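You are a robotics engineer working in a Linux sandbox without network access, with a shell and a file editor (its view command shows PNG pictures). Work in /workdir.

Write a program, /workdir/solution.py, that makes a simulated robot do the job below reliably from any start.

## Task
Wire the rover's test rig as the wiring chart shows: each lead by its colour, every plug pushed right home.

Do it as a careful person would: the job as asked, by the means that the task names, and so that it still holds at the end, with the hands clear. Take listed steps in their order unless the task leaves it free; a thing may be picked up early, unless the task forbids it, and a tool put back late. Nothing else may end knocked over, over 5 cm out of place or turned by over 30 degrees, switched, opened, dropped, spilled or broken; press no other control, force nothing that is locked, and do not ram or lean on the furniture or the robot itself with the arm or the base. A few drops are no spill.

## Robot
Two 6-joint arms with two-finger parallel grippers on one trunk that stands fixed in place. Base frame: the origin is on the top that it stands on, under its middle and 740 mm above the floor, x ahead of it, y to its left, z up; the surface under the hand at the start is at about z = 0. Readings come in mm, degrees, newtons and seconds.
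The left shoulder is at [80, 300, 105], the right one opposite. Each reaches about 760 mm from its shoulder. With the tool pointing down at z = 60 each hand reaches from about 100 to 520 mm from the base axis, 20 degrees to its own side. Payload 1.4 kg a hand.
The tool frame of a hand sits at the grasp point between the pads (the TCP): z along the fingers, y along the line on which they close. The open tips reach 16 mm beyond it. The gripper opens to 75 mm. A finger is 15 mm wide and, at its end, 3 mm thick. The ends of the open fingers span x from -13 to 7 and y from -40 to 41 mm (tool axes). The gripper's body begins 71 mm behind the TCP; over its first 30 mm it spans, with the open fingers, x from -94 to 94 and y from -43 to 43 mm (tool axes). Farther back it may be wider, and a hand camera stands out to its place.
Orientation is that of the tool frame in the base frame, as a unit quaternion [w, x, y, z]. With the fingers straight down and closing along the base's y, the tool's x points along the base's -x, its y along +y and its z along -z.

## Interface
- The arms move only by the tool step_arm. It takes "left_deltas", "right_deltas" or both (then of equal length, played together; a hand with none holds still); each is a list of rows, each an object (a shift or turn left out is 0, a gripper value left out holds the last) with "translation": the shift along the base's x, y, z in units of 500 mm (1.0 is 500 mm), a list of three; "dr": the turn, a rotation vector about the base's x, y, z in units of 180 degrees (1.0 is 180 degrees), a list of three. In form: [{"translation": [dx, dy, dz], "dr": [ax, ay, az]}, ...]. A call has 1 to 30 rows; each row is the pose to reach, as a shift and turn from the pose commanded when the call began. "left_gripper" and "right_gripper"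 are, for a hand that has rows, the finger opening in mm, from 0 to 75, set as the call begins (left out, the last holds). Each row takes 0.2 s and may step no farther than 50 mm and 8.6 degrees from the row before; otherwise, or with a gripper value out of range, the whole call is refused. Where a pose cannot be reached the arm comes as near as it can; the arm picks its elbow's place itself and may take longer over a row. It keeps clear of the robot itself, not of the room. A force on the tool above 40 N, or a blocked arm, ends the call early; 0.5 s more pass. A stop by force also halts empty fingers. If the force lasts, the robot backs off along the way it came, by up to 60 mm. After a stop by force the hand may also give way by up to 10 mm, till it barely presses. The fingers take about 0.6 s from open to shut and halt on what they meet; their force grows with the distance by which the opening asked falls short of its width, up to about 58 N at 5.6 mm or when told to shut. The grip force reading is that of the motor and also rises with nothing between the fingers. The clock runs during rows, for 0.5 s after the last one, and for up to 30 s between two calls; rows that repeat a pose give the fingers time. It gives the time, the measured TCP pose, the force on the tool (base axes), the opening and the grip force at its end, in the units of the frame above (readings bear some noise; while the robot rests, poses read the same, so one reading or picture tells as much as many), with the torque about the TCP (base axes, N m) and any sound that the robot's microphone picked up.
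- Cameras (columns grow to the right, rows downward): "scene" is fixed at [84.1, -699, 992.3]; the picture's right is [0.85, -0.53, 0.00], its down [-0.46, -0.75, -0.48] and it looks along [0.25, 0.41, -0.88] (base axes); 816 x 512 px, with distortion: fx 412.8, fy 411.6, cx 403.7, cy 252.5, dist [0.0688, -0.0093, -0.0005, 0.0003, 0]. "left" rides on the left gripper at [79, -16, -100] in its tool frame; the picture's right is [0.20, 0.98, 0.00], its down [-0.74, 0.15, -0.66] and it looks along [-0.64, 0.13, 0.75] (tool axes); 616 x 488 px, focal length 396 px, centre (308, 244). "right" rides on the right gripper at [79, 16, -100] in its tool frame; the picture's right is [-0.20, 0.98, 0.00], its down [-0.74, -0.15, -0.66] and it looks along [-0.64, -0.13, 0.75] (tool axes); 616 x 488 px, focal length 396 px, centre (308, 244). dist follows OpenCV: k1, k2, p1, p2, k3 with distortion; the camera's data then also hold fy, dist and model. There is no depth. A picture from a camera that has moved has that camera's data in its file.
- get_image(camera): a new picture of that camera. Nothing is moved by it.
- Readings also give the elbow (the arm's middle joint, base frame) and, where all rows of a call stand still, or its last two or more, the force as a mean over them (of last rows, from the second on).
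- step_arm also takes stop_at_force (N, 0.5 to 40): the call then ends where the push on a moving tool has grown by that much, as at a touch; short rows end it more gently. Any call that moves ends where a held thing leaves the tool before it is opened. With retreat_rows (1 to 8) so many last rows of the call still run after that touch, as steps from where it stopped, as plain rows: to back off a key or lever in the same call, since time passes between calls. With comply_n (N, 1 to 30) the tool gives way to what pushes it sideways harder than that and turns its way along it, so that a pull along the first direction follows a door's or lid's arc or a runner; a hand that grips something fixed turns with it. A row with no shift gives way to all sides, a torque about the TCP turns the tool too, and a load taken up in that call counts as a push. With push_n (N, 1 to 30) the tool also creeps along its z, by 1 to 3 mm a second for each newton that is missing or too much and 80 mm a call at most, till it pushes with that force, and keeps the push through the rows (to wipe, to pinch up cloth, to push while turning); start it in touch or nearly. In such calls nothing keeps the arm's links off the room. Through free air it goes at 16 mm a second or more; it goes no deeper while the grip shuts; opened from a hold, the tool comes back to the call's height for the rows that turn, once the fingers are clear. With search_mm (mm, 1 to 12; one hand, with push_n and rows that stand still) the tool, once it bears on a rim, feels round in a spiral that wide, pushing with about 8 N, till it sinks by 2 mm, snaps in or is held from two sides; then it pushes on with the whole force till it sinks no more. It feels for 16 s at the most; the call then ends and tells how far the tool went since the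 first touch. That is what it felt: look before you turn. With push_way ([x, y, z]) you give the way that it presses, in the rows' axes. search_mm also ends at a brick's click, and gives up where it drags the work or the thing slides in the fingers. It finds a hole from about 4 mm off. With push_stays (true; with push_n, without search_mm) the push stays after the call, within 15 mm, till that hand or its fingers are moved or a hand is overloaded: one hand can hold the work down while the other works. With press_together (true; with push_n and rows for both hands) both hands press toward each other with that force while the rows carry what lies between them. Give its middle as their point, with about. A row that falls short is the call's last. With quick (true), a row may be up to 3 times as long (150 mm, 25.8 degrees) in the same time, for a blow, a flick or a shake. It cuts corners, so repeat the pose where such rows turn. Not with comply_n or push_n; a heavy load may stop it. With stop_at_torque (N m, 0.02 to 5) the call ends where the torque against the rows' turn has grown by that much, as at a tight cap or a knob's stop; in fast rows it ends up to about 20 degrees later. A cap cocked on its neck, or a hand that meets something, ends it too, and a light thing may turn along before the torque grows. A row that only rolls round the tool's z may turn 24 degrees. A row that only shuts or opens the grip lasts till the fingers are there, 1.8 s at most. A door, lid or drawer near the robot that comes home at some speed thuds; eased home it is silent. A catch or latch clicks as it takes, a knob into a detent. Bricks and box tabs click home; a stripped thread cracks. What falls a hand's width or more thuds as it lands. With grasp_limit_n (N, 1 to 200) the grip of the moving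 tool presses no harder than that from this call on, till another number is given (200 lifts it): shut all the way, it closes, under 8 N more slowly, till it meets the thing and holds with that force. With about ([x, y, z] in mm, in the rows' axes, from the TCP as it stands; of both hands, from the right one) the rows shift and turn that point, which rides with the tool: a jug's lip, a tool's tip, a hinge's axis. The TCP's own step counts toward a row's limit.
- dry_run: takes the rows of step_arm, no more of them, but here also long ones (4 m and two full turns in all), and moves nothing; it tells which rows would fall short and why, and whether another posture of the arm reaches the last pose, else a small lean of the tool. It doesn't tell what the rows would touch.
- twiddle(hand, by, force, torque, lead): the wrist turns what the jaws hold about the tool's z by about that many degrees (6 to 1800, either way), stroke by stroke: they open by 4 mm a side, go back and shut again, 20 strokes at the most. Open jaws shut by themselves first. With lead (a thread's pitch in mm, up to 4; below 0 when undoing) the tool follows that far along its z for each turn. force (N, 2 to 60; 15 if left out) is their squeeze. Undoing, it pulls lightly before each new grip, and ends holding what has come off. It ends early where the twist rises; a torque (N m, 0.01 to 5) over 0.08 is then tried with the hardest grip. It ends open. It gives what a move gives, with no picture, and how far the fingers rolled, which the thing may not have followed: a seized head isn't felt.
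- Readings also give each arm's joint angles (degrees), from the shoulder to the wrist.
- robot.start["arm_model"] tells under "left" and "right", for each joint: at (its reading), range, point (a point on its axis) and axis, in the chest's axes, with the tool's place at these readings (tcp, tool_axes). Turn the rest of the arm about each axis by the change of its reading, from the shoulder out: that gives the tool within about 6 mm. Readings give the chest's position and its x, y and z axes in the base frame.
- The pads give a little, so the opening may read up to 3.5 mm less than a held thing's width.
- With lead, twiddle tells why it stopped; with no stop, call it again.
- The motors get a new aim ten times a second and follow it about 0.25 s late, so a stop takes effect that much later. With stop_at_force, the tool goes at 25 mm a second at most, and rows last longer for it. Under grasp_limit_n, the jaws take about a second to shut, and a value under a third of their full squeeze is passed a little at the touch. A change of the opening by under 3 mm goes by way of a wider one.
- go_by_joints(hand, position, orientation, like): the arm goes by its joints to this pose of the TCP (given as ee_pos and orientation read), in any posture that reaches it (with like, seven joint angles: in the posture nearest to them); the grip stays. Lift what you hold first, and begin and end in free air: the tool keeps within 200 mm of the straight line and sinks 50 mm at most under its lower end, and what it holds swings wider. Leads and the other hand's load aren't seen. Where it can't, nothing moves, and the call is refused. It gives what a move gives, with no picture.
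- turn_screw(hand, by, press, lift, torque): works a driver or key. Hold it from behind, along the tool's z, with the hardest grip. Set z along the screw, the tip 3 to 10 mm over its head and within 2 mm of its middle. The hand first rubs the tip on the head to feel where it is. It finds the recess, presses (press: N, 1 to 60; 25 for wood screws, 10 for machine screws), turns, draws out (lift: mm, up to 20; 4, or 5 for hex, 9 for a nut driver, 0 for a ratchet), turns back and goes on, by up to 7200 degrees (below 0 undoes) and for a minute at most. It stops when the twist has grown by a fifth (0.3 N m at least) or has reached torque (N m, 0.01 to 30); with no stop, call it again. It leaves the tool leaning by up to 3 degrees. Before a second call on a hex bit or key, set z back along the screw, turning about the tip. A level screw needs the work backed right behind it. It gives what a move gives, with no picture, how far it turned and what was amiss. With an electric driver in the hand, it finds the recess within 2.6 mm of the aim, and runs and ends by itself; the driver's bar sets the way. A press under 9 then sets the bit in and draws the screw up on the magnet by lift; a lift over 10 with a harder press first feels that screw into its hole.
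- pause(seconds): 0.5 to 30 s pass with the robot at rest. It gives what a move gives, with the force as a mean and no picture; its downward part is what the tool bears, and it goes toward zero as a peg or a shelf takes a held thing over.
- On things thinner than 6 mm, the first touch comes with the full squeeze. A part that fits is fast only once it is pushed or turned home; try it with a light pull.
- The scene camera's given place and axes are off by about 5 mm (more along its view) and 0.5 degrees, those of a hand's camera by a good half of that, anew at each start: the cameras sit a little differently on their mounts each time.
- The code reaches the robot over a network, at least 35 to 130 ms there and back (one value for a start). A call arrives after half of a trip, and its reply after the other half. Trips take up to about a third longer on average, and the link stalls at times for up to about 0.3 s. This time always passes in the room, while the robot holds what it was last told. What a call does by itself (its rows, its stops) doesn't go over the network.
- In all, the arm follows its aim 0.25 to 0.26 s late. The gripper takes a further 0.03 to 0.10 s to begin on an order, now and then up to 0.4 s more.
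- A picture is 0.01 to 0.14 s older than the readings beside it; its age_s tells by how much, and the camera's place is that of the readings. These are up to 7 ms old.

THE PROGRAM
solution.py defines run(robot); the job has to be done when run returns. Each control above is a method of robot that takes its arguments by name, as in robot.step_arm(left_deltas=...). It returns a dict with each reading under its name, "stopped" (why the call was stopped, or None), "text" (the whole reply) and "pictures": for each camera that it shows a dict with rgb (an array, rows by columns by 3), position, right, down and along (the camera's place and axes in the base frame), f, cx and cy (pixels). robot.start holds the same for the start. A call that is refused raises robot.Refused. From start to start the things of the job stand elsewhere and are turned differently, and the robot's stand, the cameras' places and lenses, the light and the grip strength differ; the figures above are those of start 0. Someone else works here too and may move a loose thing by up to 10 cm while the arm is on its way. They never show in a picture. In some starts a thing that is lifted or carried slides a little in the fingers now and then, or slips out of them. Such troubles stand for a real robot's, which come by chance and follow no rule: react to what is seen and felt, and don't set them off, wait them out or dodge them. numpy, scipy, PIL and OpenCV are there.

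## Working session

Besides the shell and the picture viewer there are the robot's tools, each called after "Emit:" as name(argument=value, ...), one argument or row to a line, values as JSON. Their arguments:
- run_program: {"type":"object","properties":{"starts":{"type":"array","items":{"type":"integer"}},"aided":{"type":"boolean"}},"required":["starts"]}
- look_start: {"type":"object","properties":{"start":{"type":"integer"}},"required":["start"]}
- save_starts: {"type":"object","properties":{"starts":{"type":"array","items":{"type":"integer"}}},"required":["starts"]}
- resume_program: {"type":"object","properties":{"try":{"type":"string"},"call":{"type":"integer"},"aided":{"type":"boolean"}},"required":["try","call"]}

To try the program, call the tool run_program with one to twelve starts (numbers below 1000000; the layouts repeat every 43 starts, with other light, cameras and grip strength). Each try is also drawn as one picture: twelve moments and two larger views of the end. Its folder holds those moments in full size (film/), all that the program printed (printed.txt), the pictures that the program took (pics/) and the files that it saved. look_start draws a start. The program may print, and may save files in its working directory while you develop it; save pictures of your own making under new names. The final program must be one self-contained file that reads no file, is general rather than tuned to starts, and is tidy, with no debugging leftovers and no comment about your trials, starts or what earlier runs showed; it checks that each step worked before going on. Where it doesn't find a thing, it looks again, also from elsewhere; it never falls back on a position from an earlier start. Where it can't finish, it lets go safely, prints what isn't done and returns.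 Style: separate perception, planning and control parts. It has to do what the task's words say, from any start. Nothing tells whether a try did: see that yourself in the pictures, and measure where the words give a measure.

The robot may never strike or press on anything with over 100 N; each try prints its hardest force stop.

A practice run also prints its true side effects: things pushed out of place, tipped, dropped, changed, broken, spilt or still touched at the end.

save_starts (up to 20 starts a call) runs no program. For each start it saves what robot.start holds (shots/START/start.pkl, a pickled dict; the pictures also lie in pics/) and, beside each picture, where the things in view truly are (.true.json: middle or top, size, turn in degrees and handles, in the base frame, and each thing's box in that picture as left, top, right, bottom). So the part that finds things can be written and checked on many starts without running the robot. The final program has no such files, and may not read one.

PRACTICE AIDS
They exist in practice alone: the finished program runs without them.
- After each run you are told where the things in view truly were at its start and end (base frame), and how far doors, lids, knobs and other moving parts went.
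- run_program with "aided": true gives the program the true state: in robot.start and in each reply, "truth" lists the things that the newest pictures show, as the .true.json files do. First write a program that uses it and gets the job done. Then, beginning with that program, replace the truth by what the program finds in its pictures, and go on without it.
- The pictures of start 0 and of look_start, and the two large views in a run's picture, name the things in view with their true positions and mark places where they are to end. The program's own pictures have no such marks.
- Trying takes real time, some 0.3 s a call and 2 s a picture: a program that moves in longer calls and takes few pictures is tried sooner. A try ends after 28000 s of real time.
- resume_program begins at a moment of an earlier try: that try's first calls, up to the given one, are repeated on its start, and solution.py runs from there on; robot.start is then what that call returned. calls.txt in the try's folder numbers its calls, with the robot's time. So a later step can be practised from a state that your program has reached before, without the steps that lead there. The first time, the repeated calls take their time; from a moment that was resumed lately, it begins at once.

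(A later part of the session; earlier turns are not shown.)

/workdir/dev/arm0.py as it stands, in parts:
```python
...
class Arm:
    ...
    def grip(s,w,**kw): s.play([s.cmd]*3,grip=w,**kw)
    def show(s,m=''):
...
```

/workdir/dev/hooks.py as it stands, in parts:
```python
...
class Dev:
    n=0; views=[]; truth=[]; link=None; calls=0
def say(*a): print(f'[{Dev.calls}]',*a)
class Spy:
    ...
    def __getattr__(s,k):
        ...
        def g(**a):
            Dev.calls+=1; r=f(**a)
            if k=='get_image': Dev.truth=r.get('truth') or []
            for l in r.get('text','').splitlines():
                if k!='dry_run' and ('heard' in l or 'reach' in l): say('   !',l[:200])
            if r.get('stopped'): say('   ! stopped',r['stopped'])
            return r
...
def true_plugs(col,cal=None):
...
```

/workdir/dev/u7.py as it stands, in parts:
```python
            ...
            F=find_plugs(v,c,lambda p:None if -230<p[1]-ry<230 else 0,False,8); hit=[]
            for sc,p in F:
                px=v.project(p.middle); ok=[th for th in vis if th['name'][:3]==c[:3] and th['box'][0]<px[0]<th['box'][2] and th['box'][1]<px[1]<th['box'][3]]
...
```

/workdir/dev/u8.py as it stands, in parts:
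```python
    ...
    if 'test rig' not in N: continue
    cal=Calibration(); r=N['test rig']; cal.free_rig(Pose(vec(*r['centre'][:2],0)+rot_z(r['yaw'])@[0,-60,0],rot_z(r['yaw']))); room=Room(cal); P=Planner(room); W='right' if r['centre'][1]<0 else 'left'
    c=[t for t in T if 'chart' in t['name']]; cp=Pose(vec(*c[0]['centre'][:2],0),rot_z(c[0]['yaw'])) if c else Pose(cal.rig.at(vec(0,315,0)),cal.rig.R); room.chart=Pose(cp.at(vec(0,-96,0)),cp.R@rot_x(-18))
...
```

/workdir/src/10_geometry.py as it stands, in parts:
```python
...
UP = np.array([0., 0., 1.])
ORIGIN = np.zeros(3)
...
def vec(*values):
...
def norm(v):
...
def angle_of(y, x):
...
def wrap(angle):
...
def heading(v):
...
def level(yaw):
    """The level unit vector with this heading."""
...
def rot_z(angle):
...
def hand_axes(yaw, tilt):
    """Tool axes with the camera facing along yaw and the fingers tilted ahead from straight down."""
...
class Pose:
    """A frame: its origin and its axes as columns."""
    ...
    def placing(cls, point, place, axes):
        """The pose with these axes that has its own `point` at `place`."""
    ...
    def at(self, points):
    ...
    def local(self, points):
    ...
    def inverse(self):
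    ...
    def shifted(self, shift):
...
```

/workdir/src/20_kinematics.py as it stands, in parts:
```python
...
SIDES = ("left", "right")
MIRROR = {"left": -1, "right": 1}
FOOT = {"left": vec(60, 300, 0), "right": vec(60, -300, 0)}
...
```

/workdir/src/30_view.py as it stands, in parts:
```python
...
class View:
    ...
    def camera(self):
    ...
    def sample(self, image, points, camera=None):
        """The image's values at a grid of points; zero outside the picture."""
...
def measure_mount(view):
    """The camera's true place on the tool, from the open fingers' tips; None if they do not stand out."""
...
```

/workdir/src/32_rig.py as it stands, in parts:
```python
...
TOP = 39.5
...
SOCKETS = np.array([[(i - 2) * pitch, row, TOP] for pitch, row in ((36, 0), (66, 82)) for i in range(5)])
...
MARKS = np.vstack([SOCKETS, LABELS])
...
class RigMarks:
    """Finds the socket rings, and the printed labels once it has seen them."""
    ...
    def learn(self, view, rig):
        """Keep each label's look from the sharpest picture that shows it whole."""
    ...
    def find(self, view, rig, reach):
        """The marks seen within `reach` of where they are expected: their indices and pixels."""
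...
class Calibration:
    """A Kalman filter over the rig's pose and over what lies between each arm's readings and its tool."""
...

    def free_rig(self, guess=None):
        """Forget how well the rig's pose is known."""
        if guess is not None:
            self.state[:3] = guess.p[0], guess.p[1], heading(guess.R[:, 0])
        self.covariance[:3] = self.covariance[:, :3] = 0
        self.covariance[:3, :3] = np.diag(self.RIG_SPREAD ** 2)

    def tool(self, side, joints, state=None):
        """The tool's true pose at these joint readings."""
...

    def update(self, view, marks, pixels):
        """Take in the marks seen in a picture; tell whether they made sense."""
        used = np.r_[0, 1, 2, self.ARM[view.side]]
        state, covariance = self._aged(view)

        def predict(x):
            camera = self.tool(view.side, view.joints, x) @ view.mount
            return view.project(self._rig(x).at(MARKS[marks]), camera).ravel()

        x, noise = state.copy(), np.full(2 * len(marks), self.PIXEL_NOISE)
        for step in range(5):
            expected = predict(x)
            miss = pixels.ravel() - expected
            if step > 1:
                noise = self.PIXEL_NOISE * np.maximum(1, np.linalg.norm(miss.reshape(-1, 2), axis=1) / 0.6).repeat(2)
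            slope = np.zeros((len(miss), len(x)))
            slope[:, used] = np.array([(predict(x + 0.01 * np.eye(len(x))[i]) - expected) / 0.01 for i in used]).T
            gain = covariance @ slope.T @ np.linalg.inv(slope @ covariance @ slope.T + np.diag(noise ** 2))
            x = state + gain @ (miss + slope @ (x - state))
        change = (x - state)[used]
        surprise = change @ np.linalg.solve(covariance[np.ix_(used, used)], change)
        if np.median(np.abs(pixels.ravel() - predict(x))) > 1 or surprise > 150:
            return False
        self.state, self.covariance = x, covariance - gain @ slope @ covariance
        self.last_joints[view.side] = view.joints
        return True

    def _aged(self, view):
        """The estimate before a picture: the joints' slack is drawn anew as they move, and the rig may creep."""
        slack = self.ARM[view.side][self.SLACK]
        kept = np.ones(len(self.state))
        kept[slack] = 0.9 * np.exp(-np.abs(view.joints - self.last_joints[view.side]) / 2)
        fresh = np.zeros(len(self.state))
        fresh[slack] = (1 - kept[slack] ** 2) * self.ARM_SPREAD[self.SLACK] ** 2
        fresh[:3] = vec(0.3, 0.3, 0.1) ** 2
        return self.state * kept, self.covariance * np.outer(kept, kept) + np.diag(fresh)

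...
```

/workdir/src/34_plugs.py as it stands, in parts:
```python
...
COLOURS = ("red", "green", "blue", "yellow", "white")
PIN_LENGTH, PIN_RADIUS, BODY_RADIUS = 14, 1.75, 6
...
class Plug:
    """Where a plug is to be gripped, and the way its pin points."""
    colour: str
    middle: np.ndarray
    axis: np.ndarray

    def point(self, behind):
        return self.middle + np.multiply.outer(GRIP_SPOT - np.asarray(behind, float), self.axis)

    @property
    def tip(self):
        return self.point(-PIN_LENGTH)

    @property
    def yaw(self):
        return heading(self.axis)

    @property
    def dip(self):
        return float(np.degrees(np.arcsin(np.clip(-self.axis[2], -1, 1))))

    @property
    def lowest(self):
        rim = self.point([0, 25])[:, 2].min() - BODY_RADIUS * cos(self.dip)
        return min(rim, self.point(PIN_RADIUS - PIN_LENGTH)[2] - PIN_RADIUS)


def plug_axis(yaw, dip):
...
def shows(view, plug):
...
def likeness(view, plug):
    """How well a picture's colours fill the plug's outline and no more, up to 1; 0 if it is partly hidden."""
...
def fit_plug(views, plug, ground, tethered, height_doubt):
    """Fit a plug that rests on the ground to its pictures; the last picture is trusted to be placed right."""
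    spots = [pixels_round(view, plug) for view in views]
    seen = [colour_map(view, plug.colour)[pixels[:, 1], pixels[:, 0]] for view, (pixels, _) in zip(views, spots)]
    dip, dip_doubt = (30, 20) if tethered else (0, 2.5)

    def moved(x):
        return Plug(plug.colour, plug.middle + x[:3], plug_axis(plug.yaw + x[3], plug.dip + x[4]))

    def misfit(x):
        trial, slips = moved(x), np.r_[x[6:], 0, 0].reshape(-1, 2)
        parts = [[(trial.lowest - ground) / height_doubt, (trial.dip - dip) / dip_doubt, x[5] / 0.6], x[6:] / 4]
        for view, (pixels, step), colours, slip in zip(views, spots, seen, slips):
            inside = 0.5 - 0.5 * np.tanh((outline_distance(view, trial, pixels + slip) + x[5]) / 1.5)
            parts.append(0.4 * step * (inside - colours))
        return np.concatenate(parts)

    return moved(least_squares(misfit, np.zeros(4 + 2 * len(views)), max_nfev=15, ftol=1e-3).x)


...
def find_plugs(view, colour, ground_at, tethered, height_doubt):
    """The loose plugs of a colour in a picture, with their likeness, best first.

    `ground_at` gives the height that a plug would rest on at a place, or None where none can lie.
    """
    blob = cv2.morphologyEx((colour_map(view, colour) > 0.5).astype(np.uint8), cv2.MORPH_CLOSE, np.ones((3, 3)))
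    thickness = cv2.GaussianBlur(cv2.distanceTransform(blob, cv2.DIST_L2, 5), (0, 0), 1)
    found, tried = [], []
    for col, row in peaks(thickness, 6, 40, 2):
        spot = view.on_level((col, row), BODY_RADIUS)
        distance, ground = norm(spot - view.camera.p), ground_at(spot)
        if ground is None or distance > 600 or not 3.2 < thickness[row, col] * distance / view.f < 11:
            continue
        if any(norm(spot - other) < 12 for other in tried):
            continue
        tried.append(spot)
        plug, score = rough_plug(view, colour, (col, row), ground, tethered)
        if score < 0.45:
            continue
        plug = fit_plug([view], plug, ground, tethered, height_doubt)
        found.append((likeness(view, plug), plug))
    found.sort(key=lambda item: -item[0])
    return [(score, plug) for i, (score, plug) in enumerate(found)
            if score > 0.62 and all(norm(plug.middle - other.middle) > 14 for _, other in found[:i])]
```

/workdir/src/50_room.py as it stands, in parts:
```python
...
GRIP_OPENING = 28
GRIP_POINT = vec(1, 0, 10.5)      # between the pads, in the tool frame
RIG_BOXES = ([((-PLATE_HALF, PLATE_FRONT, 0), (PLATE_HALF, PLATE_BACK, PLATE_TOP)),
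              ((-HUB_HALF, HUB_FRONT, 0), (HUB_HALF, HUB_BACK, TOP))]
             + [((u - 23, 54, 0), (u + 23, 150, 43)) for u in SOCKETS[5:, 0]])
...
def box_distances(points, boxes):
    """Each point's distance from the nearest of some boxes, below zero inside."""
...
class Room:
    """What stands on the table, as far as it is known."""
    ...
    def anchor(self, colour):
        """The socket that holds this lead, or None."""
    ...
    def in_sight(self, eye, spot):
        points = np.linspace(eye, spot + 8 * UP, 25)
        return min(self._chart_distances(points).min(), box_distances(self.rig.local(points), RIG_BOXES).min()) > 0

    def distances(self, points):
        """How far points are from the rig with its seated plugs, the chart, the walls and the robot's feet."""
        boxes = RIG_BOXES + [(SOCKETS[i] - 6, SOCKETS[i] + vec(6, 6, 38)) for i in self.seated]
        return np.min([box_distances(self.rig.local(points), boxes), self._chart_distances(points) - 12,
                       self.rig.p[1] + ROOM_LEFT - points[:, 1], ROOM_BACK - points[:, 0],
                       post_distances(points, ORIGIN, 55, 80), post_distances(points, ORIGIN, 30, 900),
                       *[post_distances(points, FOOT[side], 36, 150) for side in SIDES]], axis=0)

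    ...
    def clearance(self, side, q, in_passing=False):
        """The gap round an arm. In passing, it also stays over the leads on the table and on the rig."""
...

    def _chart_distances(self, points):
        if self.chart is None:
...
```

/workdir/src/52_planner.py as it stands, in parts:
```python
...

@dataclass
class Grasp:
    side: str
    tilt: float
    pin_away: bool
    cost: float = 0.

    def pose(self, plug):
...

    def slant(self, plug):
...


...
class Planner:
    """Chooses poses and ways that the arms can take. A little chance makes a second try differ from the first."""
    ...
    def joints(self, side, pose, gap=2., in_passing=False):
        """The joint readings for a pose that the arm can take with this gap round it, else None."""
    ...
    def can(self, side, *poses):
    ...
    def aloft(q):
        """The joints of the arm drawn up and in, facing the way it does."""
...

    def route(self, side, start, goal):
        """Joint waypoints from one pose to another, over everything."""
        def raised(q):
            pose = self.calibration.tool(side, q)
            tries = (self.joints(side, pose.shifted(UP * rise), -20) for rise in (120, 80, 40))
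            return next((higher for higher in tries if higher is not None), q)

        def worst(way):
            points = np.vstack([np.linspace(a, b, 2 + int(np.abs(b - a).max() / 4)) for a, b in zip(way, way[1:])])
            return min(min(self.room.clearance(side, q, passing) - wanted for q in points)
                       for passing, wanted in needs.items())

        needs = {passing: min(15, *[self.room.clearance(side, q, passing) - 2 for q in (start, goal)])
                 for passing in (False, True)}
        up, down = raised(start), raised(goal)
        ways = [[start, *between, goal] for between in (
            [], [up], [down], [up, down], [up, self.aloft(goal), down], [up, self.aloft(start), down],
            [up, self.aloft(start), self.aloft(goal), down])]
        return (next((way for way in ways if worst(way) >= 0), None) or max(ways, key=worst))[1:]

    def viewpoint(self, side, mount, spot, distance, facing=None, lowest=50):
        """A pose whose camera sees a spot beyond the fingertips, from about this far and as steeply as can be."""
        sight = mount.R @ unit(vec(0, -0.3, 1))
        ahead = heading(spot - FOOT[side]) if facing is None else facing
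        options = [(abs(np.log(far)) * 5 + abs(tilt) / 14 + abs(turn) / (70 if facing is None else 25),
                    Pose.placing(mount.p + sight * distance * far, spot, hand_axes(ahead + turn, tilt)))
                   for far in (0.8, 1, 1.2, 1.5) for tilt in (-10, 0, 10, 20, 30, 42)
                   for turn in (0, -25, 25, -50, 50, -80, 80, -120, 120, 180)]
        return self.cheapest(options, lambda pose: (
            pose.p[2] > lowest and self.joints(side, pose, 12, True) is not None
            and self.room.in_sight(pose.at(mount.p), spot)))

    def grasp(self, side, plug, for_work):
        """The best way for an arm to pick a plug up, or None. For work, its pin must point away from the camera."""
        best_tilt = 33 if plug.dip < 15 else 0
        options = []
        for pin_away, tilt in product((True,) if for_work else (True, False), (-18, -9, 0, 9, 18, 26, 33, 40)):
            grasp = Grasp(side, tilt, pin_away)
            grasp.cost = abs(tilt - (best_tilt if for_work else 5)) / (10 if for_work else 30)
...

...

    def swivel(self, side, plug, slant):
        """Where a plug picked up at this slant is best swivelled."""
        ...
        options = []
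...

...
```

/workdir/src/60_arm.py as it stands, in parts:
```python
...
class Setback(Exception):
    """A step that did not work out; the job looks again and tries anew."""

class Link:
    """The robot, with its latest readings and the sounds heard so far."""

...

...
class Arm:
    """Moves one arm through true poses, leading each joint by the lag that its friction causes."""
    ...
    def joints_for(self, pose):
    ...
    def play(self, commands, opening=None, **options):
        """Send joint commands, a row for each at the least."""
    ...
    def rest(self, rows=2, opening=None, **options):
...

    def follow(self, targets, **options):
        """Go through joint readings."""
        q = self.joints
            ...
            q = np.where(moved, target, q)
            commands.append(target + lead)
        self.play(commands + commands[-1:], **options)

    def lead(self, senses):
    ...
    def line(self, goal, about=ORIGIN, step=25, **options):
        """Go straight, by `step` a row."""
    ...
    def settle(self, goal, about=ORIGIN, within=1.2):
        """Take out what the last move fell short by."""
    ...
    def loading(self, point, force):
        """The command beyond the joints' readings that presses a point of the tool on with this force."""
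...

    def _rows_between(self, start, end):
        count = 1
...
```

```bash
cd /workdir; python3 - <<'E'
s=open('src/32_rig.py').read()
s=s.replace('''    def free_rig(self, guess=None):
        """Forget how well the rig's pose is known."""
        if guess is not None:
            self.state[:3] = guess.p[0], guess.p[1], heading(guess.R[:, 0])
        self.covariance[:3] = self.covariance[:, :3] = 0
        self.covariance[:3, :3] = np.diag(self.RIG_SPREAD ** 2)
''','''    def guess_rig(self, pose):
        self.state[:3] = pose.p[0], pose.p[1], heading(pose.R[:, 0])
''')
s=s.replace("def update(self, view, marks, pixels):","def update(self, view, marks, pixels, rig_moved=False):").replace("self._aged(view)","self._aged(view, rig_moved)").replace("def _aged(self, view):","def _aged(self, view, rig_moved):")
s=s.replace("fresh[:3] = vec(0.3, 0.3, 0.1) ** 2","fresh[:3] = (self.RIG_SPREAD if rig_moved else vec(0.3, 0.3, 0.1)) ** 2")
open('src/32_rig.py','w').write(s)
s=open('src/34_plugs.py').read()
s=s.replace("    axis: np.ndarray\n","    axis: np.ndarray\n    score: float = 0.\n").replace("@dataclass\nclass Plug","@dataclass(eq=False)\nclass Plug")
a=s.index("        plug = fit_plug([view]")
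s=s[:a]+'''        found.append(fit_plug([view], plug, ground, tethered, height_doubt))
    found.sort(key=lambda plug: -plug.score)
    return [plug for i, plug in enumerate(found)
            if plug.score > 0.62 and all(norm(plug.middle - other.middle) > 14 for other in found[:i])]


'''
s=s.replace("""    return moved(least_squares(misfit, np.zeros(4 + 2 * len(views)), max_nfev=15, ftol=1e-3).x)""","""    fitted = moved(least_squares(misfit, np.zeros(4 + 2 * len(views)), max_nfev=15, ftol=1e-3).x)
    fitted.score = likeness(views[-1], fitted)
    return fitted""").replace("in a picture, with their likeness, best first","in a picture, best first")
open('src/34_plugs.py','w').write(s)
s=open('src/50_room.py').read()
s=s.replace('''        points = np.linspace(eye, spot + 8 * UP, 25)
        return min(self._chart_distances(points).min(), box_distances(self.rig.local(points), RIG_BOXES).min()) > 0
''','''        points = np.linspace(eye, spot + 5 * UP, 50)
        return min(self._chart_distances(points).min(), self._rig_distances(points, 1).min()) > 0
''')
s=s.replace('''        boxes = RIG_BOXES + [(SOCKETS[i] - 6, SOCKETS[i] + vec(6, 6, 38)) for i in self.seated]
        return np.min([box_distances(self.rig.local(points), boxes), self._chart''','''        return np.min([self._rig_distances(points), self._chart''')
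s=s.replace('''    def _chart_distances''','''    def _rig_distances(self, points, first_box=0):
        plugs = [(SOCKETS[i] - 7, SOCKETS[i] + vec(7, 7, 38)) for i in self.seated]
        return box_distances(self.rig.local(points), RIG_BOXES[first_box:] + plugs)

    def _chart_distances''')
open('src/50_room.py','w').write(s)
s=open('src/52_planner.py').read()
a=s.index("    def route(self"); b=s.index("    def viewpoint")
s=s[:a]+'''    def route(self, side, start, goal):
        """Joint waypoints for an empty hand, over everything."""
        up, down = (self._raised(side, q, (120, 80, 40)) for q in (start, goal))
        return self._freest(side, start, goal, [
            [], [up], [down], [up, down], [up, self.aloft(goal), down], [up, self.aloft(start), down],
            [up, self.aloft(start), self.aloft(goal), down]])

    def towing_route(self, side, start, goal):
        """Joint waypoints for a hand that tows a lead: low, and round the rig's front if need be."""
        up, down = (self._raised(side, q, (60, 40, 20)) for q in (start, goal))
        halfway = self.calibration.tool(side, (up + down) / 2)
        detours = [self.joints(side, Pose(self.room.rig.at(vec(u, v, 95)), halfway.R))
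                   for u, v in sorted(product((-190, -120, 120, 190), (-70, -110)),
                                      key=lambda spot: norm(self.room.rig.at(vec(*spot, 95)) - halfway.p))[:4]]
        return self._freest(side, start, goal, [[up, down]] + [[up, q, down] for q in detours if q is not None])

    def _raised(self, side, q, rises):
        pose = self.calibration.tool(side, q)
        tries = (self.joints(side, pose.shifted(UP * rise), -20) for rise in rises)
        return next((higher for higher in tries if higher is not None), q)

    def _freest(self, side, start, goal, detours):
        """The first way that leaves as much room as its ends do, else the roomiest."""
        def room_left(way):
            points = np.vstack([np.linspace(a, b, 2 + int(np.abs(b - a).max() / 4)) for a, b in zip(way, way[1:])])
            return min(weight * (self.room.clearance(side, q, passing) - needs[passing])
                       for q in points for passing, weight in ((False, 10), (True, 1)))

        needs = {passing: min(15, *[self.room.clearance(side, q, passing) - 2 for q in (start, goal)])
                 for passing in (False, True)}
        ways = [[start, *between, goal] for between in detours]
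        return (next((way for way in ways if room_left(way) >= 0), None) or max(ways, key=room_left))[1:]

'''+s[b:]
open('src/52_planner.py','w').write(s)
s=open('src/60_arm.py').read()
s=s.replace("self.play(commands + commands[-1:], **options)","self.play(commands + commands[-1:] * 2, **options)")
s=s.rstrip()+'''

    def open(self, opening):
        self.rest(3, opening, grasp_limit_n=200)

    def grip_firmly(self):
        self.rest(4, 0, grasp_limit_n=200)

    def grip_lightly(self):
        """Ease a firm grip, so that a plug can swivel between the pads."""
        for _ in range(4):
            self.rest(3, grasp_limit_n=1)
            if self.squeeze < 7.5:
                return
            self.grip_firmly()
        raise Setback("the grip would not ease")

    @property
    def holds_plug(self):
        return 9 < self.opening < 12.8


'''
# keep private helpers last
a=s.index("    def _rows_between"); b=s.index("    def open(self"); s=s[:a]+s[b:].rstrip()+"\n\n"+s[a:b].rstrip()+"\n\n\n"
open('src/60_arm.py','w').write(s)
for f in ('dev/u8.py','dev/u4.py'):
    s=open(f).read().replace('free_rig','guess_rig'); open(f,'w').write(s)
s=open('dev/u7.py').read().replace("for sc,p in F:","for sc,p in [(p.score,p) for p in F]:"); open('dev/u7.py','w').write(s)
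E
cat > src/70_scout.py <<'E'
# ======================================================================================
# Control: looking about
# ======================================================================================

class Scout:
    """Moves the hand cameras about, and keeps the room and the calibration up to date with what they see."""

    def __init__(self, arms, room, planner):
        self.arms, self.room, self.planner = arms, room, planner
        self.calibration = room.calibration
        self.marks = RigMarks()
        self.worker = None

    def travel(self, arm, pose, opening=None):
        """Take an empty hand to a pose, with the other arm out of its way."""
        for other in self.arms.values():
            if other is not arm:
                self.park(other)
        arm.follow(self.planner.route(arm.side, arm.joints, arm.joints_for(pose)), opening=opening)

    def park(self, arm):
        goal = self.planner.aloft(np.zeros(6))
        if np.abs(arm.joints - goal).max() > 4:
            arm.follow(self.planner.route(arm.side, arm.joints, goal))

    def look(self, arm):
        view = arm.look()
        self.register(view)
        return view

    def register(self, view):
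        """Correct a view's pose by the rig's marks in it, also if the rig has been moved; tell whether it worked."""
        expected = (view.sample(view.clear, self.room.rig.at(MARKS[None])) > 0.9).sum()
        for reach, least in ((8, 3), (35, 5), (130, 6)):
            if expected >= (least if reach < 20 else 10) and self._take_marks(view, reach, least):
                return reach < 20 or self._take_marks(view, 8, 3)
        return False

    def _take_marks(self, view, reach, least):
        marks, pixels = self.marks.find(view, self.room.rig, reach)
        taken = len(marks) >= least and (self.calibration.update(view, marks, pixels) or (
            len(marks) >= 6 and self.calibration.update(view, marks, pixels, rig_moved=True)))
        view.tool = self.calibration.tool(view.side, view.joints)
        return taken

    def measure_cameras(self):
        """Find each camera's place on its hand, from a picture that shows the fingertips against the table."""
        for arm in self.arms.values():
            arm.open(75)
            mount = measure_mount(arm.look())
            for turn, reach in ((0, 170), (-35, 170), (35, 170), (60, 200), (20, 260)):
                if mount is not None:
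                    break
                facing = MIRROR[arm.side] * turn
                self.travel(arm, Pose(FOOT[arm.side] + level(facing) * reach + UP * 135, hand_axes(facing, 0)))
                mount = measure_mount(arm.look())
            arm.mount = mount or arm.mount

    def find_rig(self):
        """Look over the table between the arms till the sockets show."""
        for (turn, reach, tilt), side in product(((25, 215, 8), (5, 260, 10), (50, 250, 10), (25, 150, 0),
                                                  (30, 320, 15), (-20, 230, 8)), reversed(SIDES)):
            arm, facing = self.arms[side], MIRROR[side] * turn
            self.calibration.guess_rig(Pose(FOOT[side] + level(facing) * (reach + 15), rot_z(-90)))
            self.travel(arm, Pose(FOOT[side] + level(facing) * reach + UP * (140 + tilt), hand_axes(facing, tilt)))
            view = arm.look()
            if self._take_marks(view, 150, 7) and self._take_marks(view, 8, 6):
                self.marks.learn(view, self.room.rig)
                self.worker = min(self.arms.values(), key=lambda a: norm(FOOT[a.side] - self.room.rig.p))
                return
        raise GiveUp("the rig was not found")

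    def calibrate(self):
        """Look at the rig from several sides, with both arms."""
        rig, worker = self.room.rig, self.worker
        for u, v, distance, turn in ((0, 20, 220, 0), (-75, 45, 175, 25), (75, 45, 175, -25), (0, 30, 170, -50),
                                     (0, 30, 170, 50)):
            pose = self.planner.viewpoint(worker.side, worker.mount, rig.at(vec(u, v, TOP + 5)), distance,
                                          heading(rig.R[:, 1]) + turn)
            if pose is not None:
                self.travel(worker, pose)
                view = worker.look()
                if self.register(view):
                    self.marks.learn(view, self.room.rig)

    def calibrate_helper(self):
        helper = next(arm for arm in self.arms.values() if arm is not self.worker)
        for u, distance in ((50, 220), (20, 290)):
            spot = self.room.rig.at(vec(u * MIRROR[helper.side], 35, TOP + 5))
            pose = self.planner.viewpoint(helper.side, helper.mount, spot, distance)
            if pose is not None:
                self.travel(helper, pose)
                self.look(helper)

    def sight_plugs(self, view, colour):
        """Note the loose plugs of a colour that a picture shows, and forget those that it should show and does not."""
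        def ground_at(spot):
            return self.room.ground_at(spot) if self.room.in_sight(view.camera.p, spot) else None

        tethered = self.room.anchor(colour) is not None
        found = find_plugs(view, colour, ground_at, tethered, 4)
        kept = [plug for plug in self.room.plugs[colour]
                if all(norm(plug.middle - new.middle) > 45 for new in found)
                and not (shows(view, plug) and norm(plug.middle - view.camera.p) < 300)]
        self.room.plugs[colour] = sorted(found + kept, key=lambda plug: -plug.score)[:1 if tethered else 2]
        return found

    def search(self, spots, colours, distance, enough):
        """Look for loose plugs at one spot after another, till `enough` says so."""
        views = []
        for spot in spots:
            if enough():
                return
            if self.room.ground_at(spot) is None or any(self._covers(view, spot) for view in views):
                continue
            for arm in sorted(self.arms.values(), key=lambda a: norm(FOOT[a.side] - spot) - 120 * (a is self.worker)):
                pose = self.planner.viewpoint(arm.side, arm.mount, spot, distance)
                if pose is not None:
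                    self.travel(arm, pose, 75)
                    views.append(self.look(arm))
                    for colour in colours:
                        self.sight_plugs(views[-1], colour)
                    break

    @staticmethod
    def _covers(view, spot):
        around = spot + np.array([[level(yaw) * 45 for yaw in range(0, 360, 45)]])
        return norm(spot - view.camera.p) < 430 and view.sample(view.clear, around).min() > 0.5

    def table_spots(self):
        """Spots all over the table, wing by wing."""
        middle = self.room.rig.p[1]
        return [vec(x, middle + wing * aside, BODY_RADIUS) for wing in (-1, 1) for aside in (380, 500, 260, 130, 0)
                for x in (560, 440, 320, 200, 650, 110)]

    def survey(self, colours):
        self.search(self.table_spots(), colours, 290, lambda: all(len(self.room.plugs[c]) == 2 for c in colours))


E
cat > src/72_hands.py <<'E'
# ======================================================================================
# Control: handling plugs
# ======================================================================================

class Handler:
    """Picks plugs up, lays them down and swivels them in the grip."""

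    def __init__(self, scout):
        self.scout, self.room, self.planner = scout, scout.room, scout.planner

    def inspect(self, arm, plug, pin_away):
        """Look closely at a plug; give it as it really lies, and the picture."""
        facing = plug.yaw + (0 if pin_away else 180)
        if plug.dip > 15:
            facing += np.clip(wrap(heading(plug.middle - FOOT[arm.side]) - facing) * 9, -70, 70)
        pose = self.planner.viewpoint(arm.side, arm.mount, plug.middle, 185, facing)
        if pose is None:
            raise Setback(f"there is no view of the {plug.colour} plug")
        self.scout.travel(arm, pose, GRIP_OPENING)
        view = self.scout.look(arm)
        near = [new for new in self.scout.sight_plugs(view, plug.colour) if norm(new.middle - plug.middle) < 60]
        if not near:
            self.room.plugs[plug.colour] = [known for known in self.room.plugs[plug.colour] if known is not plug]
            raise Setback(f"the {plug.colour} plug is not where it was seen")
        return near[0], view

    def pick(self, arm, plug, grasp):
        """Take a plug in a firm grip; give it as it lay, and the grasp as it was made."""
        plug, first = self.inspect(arm, plug, grasp.pin_away)
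        grasp = self.planner.regrasp(grasp, plug)
        if grasp is None:
            raise Setback(f"the {plug.colour} plug lies out of reach")
        tethered, ground = self.room.anchor(plug.colour) is not None, self.room.ground_at(plug.tip) or 0
        self.scout.travel(arm, grasp.pose(plug).shifted(UP * 32))
        closer = fit_plug([first, self.scout.look(arm)], plug, ground, tethered, 4)
        if closer.score > 0.5 and norm(closer.middle - plug.middle) < 20:
            plug = closer
        pose = grasp.pose(plug)
        arm.line(pose.shifted(UP * 16), GRIP_POINT, 12)
        arm.settle(pose.shifted(UP * 16), GRIP_POINT)
        if plug.middle[2] - ground < 10:
            self.touch_down(arm, pose)
        else:
            arm.line(pose, GRIP_POINT, 6)
            arm.settle(pose, GRIP_POINT)
        arm.grip_firmly()
        if not arm.holds_plug:
            raise Setback(f"the fingers did not close on the {plug.colour} plug alone")
        return plug, grasp

    @staticmethod
    def touch_down(arm, pose):
        """Lower the hand toward a pose, and past it, till the table stops it."""
        arm.line(pose.shifted(UP * 7), GRIP_POINT, 5)
        height = arm.pose.at(GRIP_POINT)[2]
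        for depth in np.arange(-4, 14, 3):
            arm.follow([arm.joints_for(pose.shifted(-UP * depth))])
            before, height = height, arm.pose.at(GRIP_POINT)[2]
            if before - height < 1.2 and height - (pose.at(GRIP_POINT)[2] - depth) > 2:
                return

    def tow(self, arm, pose):
        arm.follow(self.planner.towing_route(arm.side, arm.joints, arm.joints_for(pose)))
        if not arm.holds_plug:
            raise Setback("the plug slipped out of the fingers")

    def let_go(self, arm):
        """Open the fingers and draw the hand back."""
        arm.open(GRIP_OPENING)
        pose = arm.pose
        arm.line(pose.shifted(UP * 20 - pose.R[:, 2] * 25), step=12)

    def relay(self, arm, plug, grasp, laid):
        """Lay a plug somewhere else, towing its lead."""
        plug, grasp = self.pick(arm, plug, grasp)
        goal = grasp.pose(Plug(laid.colour, laid.middle + UP * (plug.middle[2] - plug.lowest - BODY_RADIUS),
                               plug_axis(laid.yaw, plug.dip)))
        self.tow(arm, goal.shifted(UP * 20))
        arm.line(goal.shifted(UP * 2), GRIP_POINT, 6)
        self.let_go(arm)

    def swivel(self, arm, plan):
        """Turn the held plug to the work slant: its pin bears on the rig while the hand circles round it."""
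        ahead = level(plan.yaw)
        self.tow(arm, plan.pose(0).shifted(UP * 25 - ahead * 10))
        before = self.room.rig
        self.scout.look(arm)
        moved = self.room.rig @ before.inverse()
        plan.contact, plan.yaw = moved.at(plan.contact), heading(moved.R @ ahead)
        ready = plan.pose(0).shifted(-ahead * 6)
        arm.line(ready, GRIP_POINT, 8)
        arm.settle(ready, GRIP_POINT, 1.5)
        arm.grip_lightly()
        push = 0.8
        for share in np.r_[np.linspace(0, 1, 9), 1, 1, 1]:
            pose = plan.pose(share)
            arm.follow([arm.joints_for(pose)], load=arm.loading(GRIP_POINT, ahead * push))
            behind = (pose.at(GRIP_POINT) - arm.pose.at(GRIP_POINT)) @ ahead
            push = np.clip(push + 0.12 * behind, 0, 4)
            if share == 1 and behind < 1.5:
                break
        arm.grip_firmly()
        arm.line(arm.pose.shifted(-ahead * 6))
        arm.line(arm.pose.shifted(UP * (TOP + 22 - plan.contact[2])))


E
python3 - <<'E'
s=open('/workdir/src/60_arm.py').read()
s=s.replace('''    def follow(self, targets, **options):
        """Go through joint readings."""''','''    def follow(self, targets, load=0., **options):
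        """Go through joint readings, with a `load` added to the commands."""''').replace("commands.append(target + lead)","commands.append(target + lead + load)")
s=s.replace('''class Link:''','''class GiveUp(Exception):
    """Something without which the job cannot go on."""


class Link:''')
open('/workdir/src/60_arm.py','w').write(s)
s=open('/workdir/src/52_planner.py').read()
s=s.replace("    pin_away: bool\n    cost","    pin_away: bool\n    for_work: bool = True\n    cost").replace("Grasp(side, tilt, pin_away)","Grasp(side, tilt, pin_away, for_work)")
s=s.replace("def grasp(self, side, plug, for_work):","def grasp(self, side, plug, for_work, ways=(True, False)):").replace("(True,) if for_work else (True, False)","(True,) if for_work else ways")
s=s.replace('''    def swivel(self, side''','''    def regrasp(self, grasp, plug):
        """The same kind of grasp, for a plug that is now known better."""
        return self.grasp(grasp.side, plug, grasp.for_work, (grasp.pin_away,))

    def swivel(self, side''')
open('/workdir/src/52_planner.py','w').write(s)
E
cat >> dev/hooks.py <<'E'
def trace(cls,*names):
    for n in names:
        def wrap_(f,n=n):
            def g(self,*a,**k):
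                say('>',n,*[short(x) for x in a]); t=_time.process_time()
                try: r=f(self,*a,**k)
                except Setback as e: say('  SETBACK in',n,e); raise
                if r is not None: say('  <',n,short(r),'%.0fs'%(_time.process_time()-t))
                return r
            return g
        setattr(cls,n,wrap_(getattr(cls,n)))
def short(x):
    if isinstance(x,Plug): return f'{x.colour}{x.middle} y{x.yaw:.0f} d{x.dip:.0f} s{x.score:.2f}'
    if isinstance(x,Arm): return x.side
    if isinstance(x,Grasp): return f'G({x.side} t{x.tilt} {"away" if x.pin_away else "toward"})'
    if isinstance(x,Swivel): return f'S({Dev.room.rig.local(x.contact)} y{x.yaw:.0f} a{x.slant:.0f} t{x.last_tilt})'
    if isinstance(x,Pose): return f'P({x.p})'
    if isinstance(x,View): return 'view'
    if isinstance(x,(tuple,list)): return '['+' '.join(short(y) for y in x[:6])+']'
    if isinstance(x,float): return '%.2f'%x
    return str(x)[:60]
def held_truth(arm,col,msg=''):
    "true plug in the tool frame, by way of the rig"
    T=arm.link.robot.get_image(camera='scene').get('truth') or []; T=T+(arm.link.robot.get_image(camera=arm.side).get('truth') or []); Dev.truth=T; P=arm.pose
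    for c,a in true_plugs(col):
        c=Dev.to_world.at(c); a=Dev.to_world.R@a
        if norm(c-P.p)<45:
            t=[(lambda d:angle_of(d[0],d[2]))(P.R.T@(-a*vec(s,s,1))) for s in (1,-1)]
            say('   truth',msg,'centre in tool',P.local(c),'slant %.0f or %.0f'%tuple(t),'w',arm.opening,arm.squeeze); return
    say('   truth',msg,'not seen; w',arm.opening)
def set_world(room,robot):
    T=[t for t in (robot.start.get('truth') or [])+Dev.rigs if t['name']=='test rig']
    Dev.room=room; Dev.to_world=Pose(ORIGIN,np.eye(3))
    if T:
        r=T[0]; true=Pose(vec(*r['centre'][:2],0)+rot_z(r['yaw'])@[0,-60,0],rot_z(r['yaw'])); Dev.to_world=room.rig@true.inverse(); say('rig error',room.rig.p-true.p,heading(Dev.to_world.R[:,0]))
E
sed -i "s/            if k=='get_image': Dev.truth=r.get('truth') or \[\]/            if k=='get_image': Dev.truth=r.get('truth') or []; Dev.rigs=Dev.rigs or [t for t in Dev.truth if t['name']=='test rig']/; s/n=0; views=\[\]/n=0; rigs=[]; views=[]/" dev/hooks.py
cat > dev/f2.py <<'E'
trace(Scout,'measure_cameras','find_rig','calibrate','calibrate_helper','survey'); trace(Handler,'inspect','pick','relay','swivel')
def run(robot):
    link=Link(Spy(robot)); cal=Calibration(); arms={s:Arm(link,s,cal) for s in SIDES}; room=Room(cal); cal.guess_rig(Pose(vec(290,0,0),rot_z(-90))); P=Planner(room); S=Scout(arms,room,P); H=Handler(S)
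    S.measure_cameras(); S.find_rig(); S.calibrate(); W=S.worker; set_world(room,robot)
    for z,tilt,v in ((250,40,-20),(200,55,-10)):
        g=Pose(room.rig.at(vec(0,v,z)),room.rig.R@hand_axes(90,tilt))
        if P.can(W.side,g): S.travel(W,g); S.look(W)
    S.calibrate_helper(); say({s:cal.state[cal.ARM[s]][:6] for s in SIDES}); S.survey(COLOURS)
    for c in COLOURS: say(short(room.plugs[c]))
    for c in COLOURS:
        for k in range(3):
            try:
                E=room.plugs[c]; G=[(g,e) for e in E for g in [P.grasp(W.side,e,True)] if g]
                if not G:
                    R=P.relay(W.side,E)
                    if not R: break
                    e,g,laid,dr=R; H.relay(arms[g.side],e,g,laid); room.plugs[c]=[laid,dr or next((x for x in E if x is not e),laid)]; continue
                g,e=G[0]; e,g=H.pick(W,e,g); home=W.pose; held_truth(W,c,'picked'); sw=P.swivel(W.side,e,g.slant(e)); H.swivel(W,sw); held_truth(W,c,'swivelled')
                tip=vec(11,0,38)
                for spot in ((-130,0,35),(-60,35,50),(0,-8,TOP+15),(0,-8,TOP+5)):
                    W.line(Pose.placing(tip,room.rig.at(vec(*spot[:2],max(spot[2],60))),room.rig.R@hand_axes(90,20)),tip)
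                    W.line(Pose.placing(tip,room.rig.at(vec(*spot)),room.rig.R@hand_axes(90,20)),tip); S.look(W)
                W.line(W.pose.shifted(UP*30)); H.tow(W,home.shifted(UP*30)); H.let_go(W); break
            except Setback as x:
                say('setback',x)
                for a in arms.values():
                    if a.opening<20: H.let_go(a)
E
./mk.sh dev/f2.py
```

```text
(no output)
```

Emit:
run_program(
  starts=[12],
  aided=true,
)

```text
start 12: the program crashed; ended at 98 s after 54 calls; force stops 0; side effects: none; picture: runs/033_start12/film.png
truly, at the start (base frame, mm): yellow patch lead middle [338.0, 108.0, 3.0]; yellow jack plug middle [184.0, 108.0, 6.0], turned -90.0 degrees; yellow jack plug middle [490.0, 112.0, 6.0], turned -88.0 degrees; red patch lead middle [331.0, -541.0, 3.0]; red jack plug middle [186.0, -589.0, 6.0], turned -72.0 degrees; red jack plug middle [477.0, -494.0, 6.0], turned -72.0 degrees; white patch lead middle [457.0, 88.0, 3.0]; white jack plug middle [314.0, 36.0, 6.0], turned -70.0 degrees; white jack plug middle [601.0, 142.0, 6.0], turned -70.0 degrees; green patch lead middle [478.0, -595.0, 3.0]; green jack plug middle [328.0, -564.0, 6.0], turned -96.0 degrees; green jack plug middle [625.0, -636.0, 6.0], turned -106.0 degrees; blue patch lead middle [301.0, 290.0, 3.0]; blue jack plug middle [151.0, 260.0, 6.0], turned -78.0 degrees; blue jack plug middle [451.0, 322.0, 6.0], turned -78.0 degrees; test rig middle [339.0, -196.0, 22.0], turned -96.0 degrees
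truly, at the end (base frame, mm): yellow patch lead middle [338.0, 108.0, 3.0]; yellow jack plug middle [184.0, 108.0, 6.0], turned -90.0 degrees; yellow jack plug middle [490.0, 112.0, 6.0], turned -88.0 degrees; red patch lead middle [331.0, -541.0, 3.0]; red jack plug middle [186.0, -589.0, 6.0], turned -72.0 degrees; red jack plug middle [477.0, -494.0, 6.0], turned -72.0 degrees; white patch lead middle [457.0, 88.0, 3.0]; white jack plug middle [314.0, 36.0, 6.0], turned -70.0 degrees; white jack plug middle [601.0, 142.0, 6.0], turned -70.0 degrees; green patch lead middle [478.0, -595.0, 3.0]; green jack plug middle [328.0, -564.0, 6.0], turned -96.0 degrees; green jack plug middle [625.0, -636.0, 6.0], turned -106.0 degrees; blue patch lead middle [301.0, 290.0, 3.0]; blue jack plug middle [451.0, 322.0, 6.0], turned -78.0 degrees; test rig middle [339.0, -196.0, 22.0], turned -96.0 degrees; wiring chart middle [598.0, -229.0, 133.0], turned -88.0 degrees
[2] > measure_cameras
[6] > find_rig
[9] > calibrate
[19] rig error [ 0.1 -3.1  0. ] -0.7383899583032717
[23] > calibrate_helper
[28] {'left': array([-0.6,  0.4,  0.6,  2.4,  0. ,  1.1]), 'right': array([ 0.9,  0.3, -0. ,  0. ,  0.8, -3.2])}
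[28] > survey [red green blue yellow white]
[53]    ! left hand out of reach, approached as far as the arm can: row 21 (row 21: the arm would meet the other arm; short by 39.0 mm and 4.0 degrees)
[54]   SETBACK in survey the left arm was stopped: out of reach
Traceback (most recent call last):
  File "solution.py", line 1449, in run
    S.calibrate_helper(); say({s:cal.state[cal.ARM[s]][:6] for s in SIDES}); S.survey(COLOURS)
                                                                             ~~~~~~~~^^^^^^^^^
  File "solution.py", line 1412, in g
    try: r=f(self,*a,**k)
           ~^^^^^^^^^^^^^
  File "solution.py", line 1266, in survey
    self.search(self.table_spots(), colours, 290, lambda: all(len(self.room.plugs[c]) == 2 for c in colours))
    ~~~~~~~~~~~^^^^^^^^^^^^^^^^^^^^^^^^^^^^^^^^^^^^^^^^^^^^^^^^^^^^^^^^^^^^^^^^^^^^^^^^^^^^^^^^^^^^^^^^^^^^^^
  File "solution.py", line 1248, in search
    self.travel(arm, pose, 75)
    ~~~~~~~~~~~^^^^^^^^^^^^^^^
  File "solution.py", line 1148, in travel
    arm.follow(self.planner.route(arm.side, arm.joints, arm.joints_for(pose)), opening=opening)
    ~~~~~~~~~~^^^^^^^^^^^^^^^^^^^^^^^^^^^^^^^^^^^^^^^^^^^^^^^^^^^^^^^^^^^^^^^^^^^^^^^^^^^^^^^^^
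  File "solution.py", line 1067, in follow
    self.play(commands + commands[-1:] * 2, **options)
    ~~~~~~~~~^^^^^^^^^^^^^^^^^^^^^^^^^^^^^^^^^^^^^^^^^
  File "solution.py", line 1052, in play
    raise Setback(f"the {self.side} arm was stopped: {reply['stopped'] or 'out of reach'}")
<run_path>.Setback: the left arm was stopped: out of reach
```

```bash
cd /workdir; ls; ls src dev runs | head -120; wc -l src/*.py; cat mk.sh
```

```text
__pycache__
dev
lay.py
m.py
mk.sh
mont.py
pics
runs
shots
solution.py
src
start0
v
z.py
dev:
arm0.py
base.py
cal1.pkl
cal1.py
cal2.py
db.py
e1.py
e10.py
e11.py
e12.py
e13.py
e14.py
e15.py
e16.py
e17.py
e18.py
e19.py
e2.py
e3.py
e4.py
e5.py
e6.py
e7.py
e8.py
e9.py
f1.py
f2.py
hooks.py
kin.py
kp.py
lib.py
pl.py
rect.py
side.py
t1.py
t2.pkl
t2.py
t3.py
t4.py
t5.py
t6.py
t7.py
u1.py
u2.py
u3.py
u4.py
u5.py
u6.py
u7.py
u8.py
vis0.py
x0.py
x1.py

runs:
004_start12
005_start12
006_start12
007_start12
008_start12
008_start22
008_start31
009_start12
010_start12
011_start12
012_start12
013_start12
014_start12
015_start12
015_start20
015_start31
016_start28
016_start8
017_start28
017_start8
018_start12
019_start12
020_start12
021_start12
022_start12
023_start12
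024_start12
025_start12
026_start12
027_start12
028_start12
029_start12
030_start12
030_start20
030_start28
031_start12
032_start12
033_start12

src:
10_geometry.py
20_kinematics.py
30_view.py
32_rig.py
34_plugs.py
36_chart.py
50_room.py
52_planner.py
60_arm.py
70_scout.py
72_hands.py
  125 src/10_geometry.py
   74 src/20_kinematics.py
   96 src/30_view.py
  182 src/32_rig.py
  189 src/34_plugs.py
    3 src/36_chart.py
  104 src/50_room.py
  185 src/52_planner.py
  171 src/60_arm.py
  139 src/70_scout.py
  106 src/72_hands.py
 1374 total
#!/bin/bash
# mk.sh dev files... : development build; no arguments: the clean program
cd /workdir; if [ $# -gt 0 ]; then cat src/*.py dev/hooks.py "$@" > solution.py; else cat src/*.py > solution.py; fi; python3 -m py_compile solution.py
```

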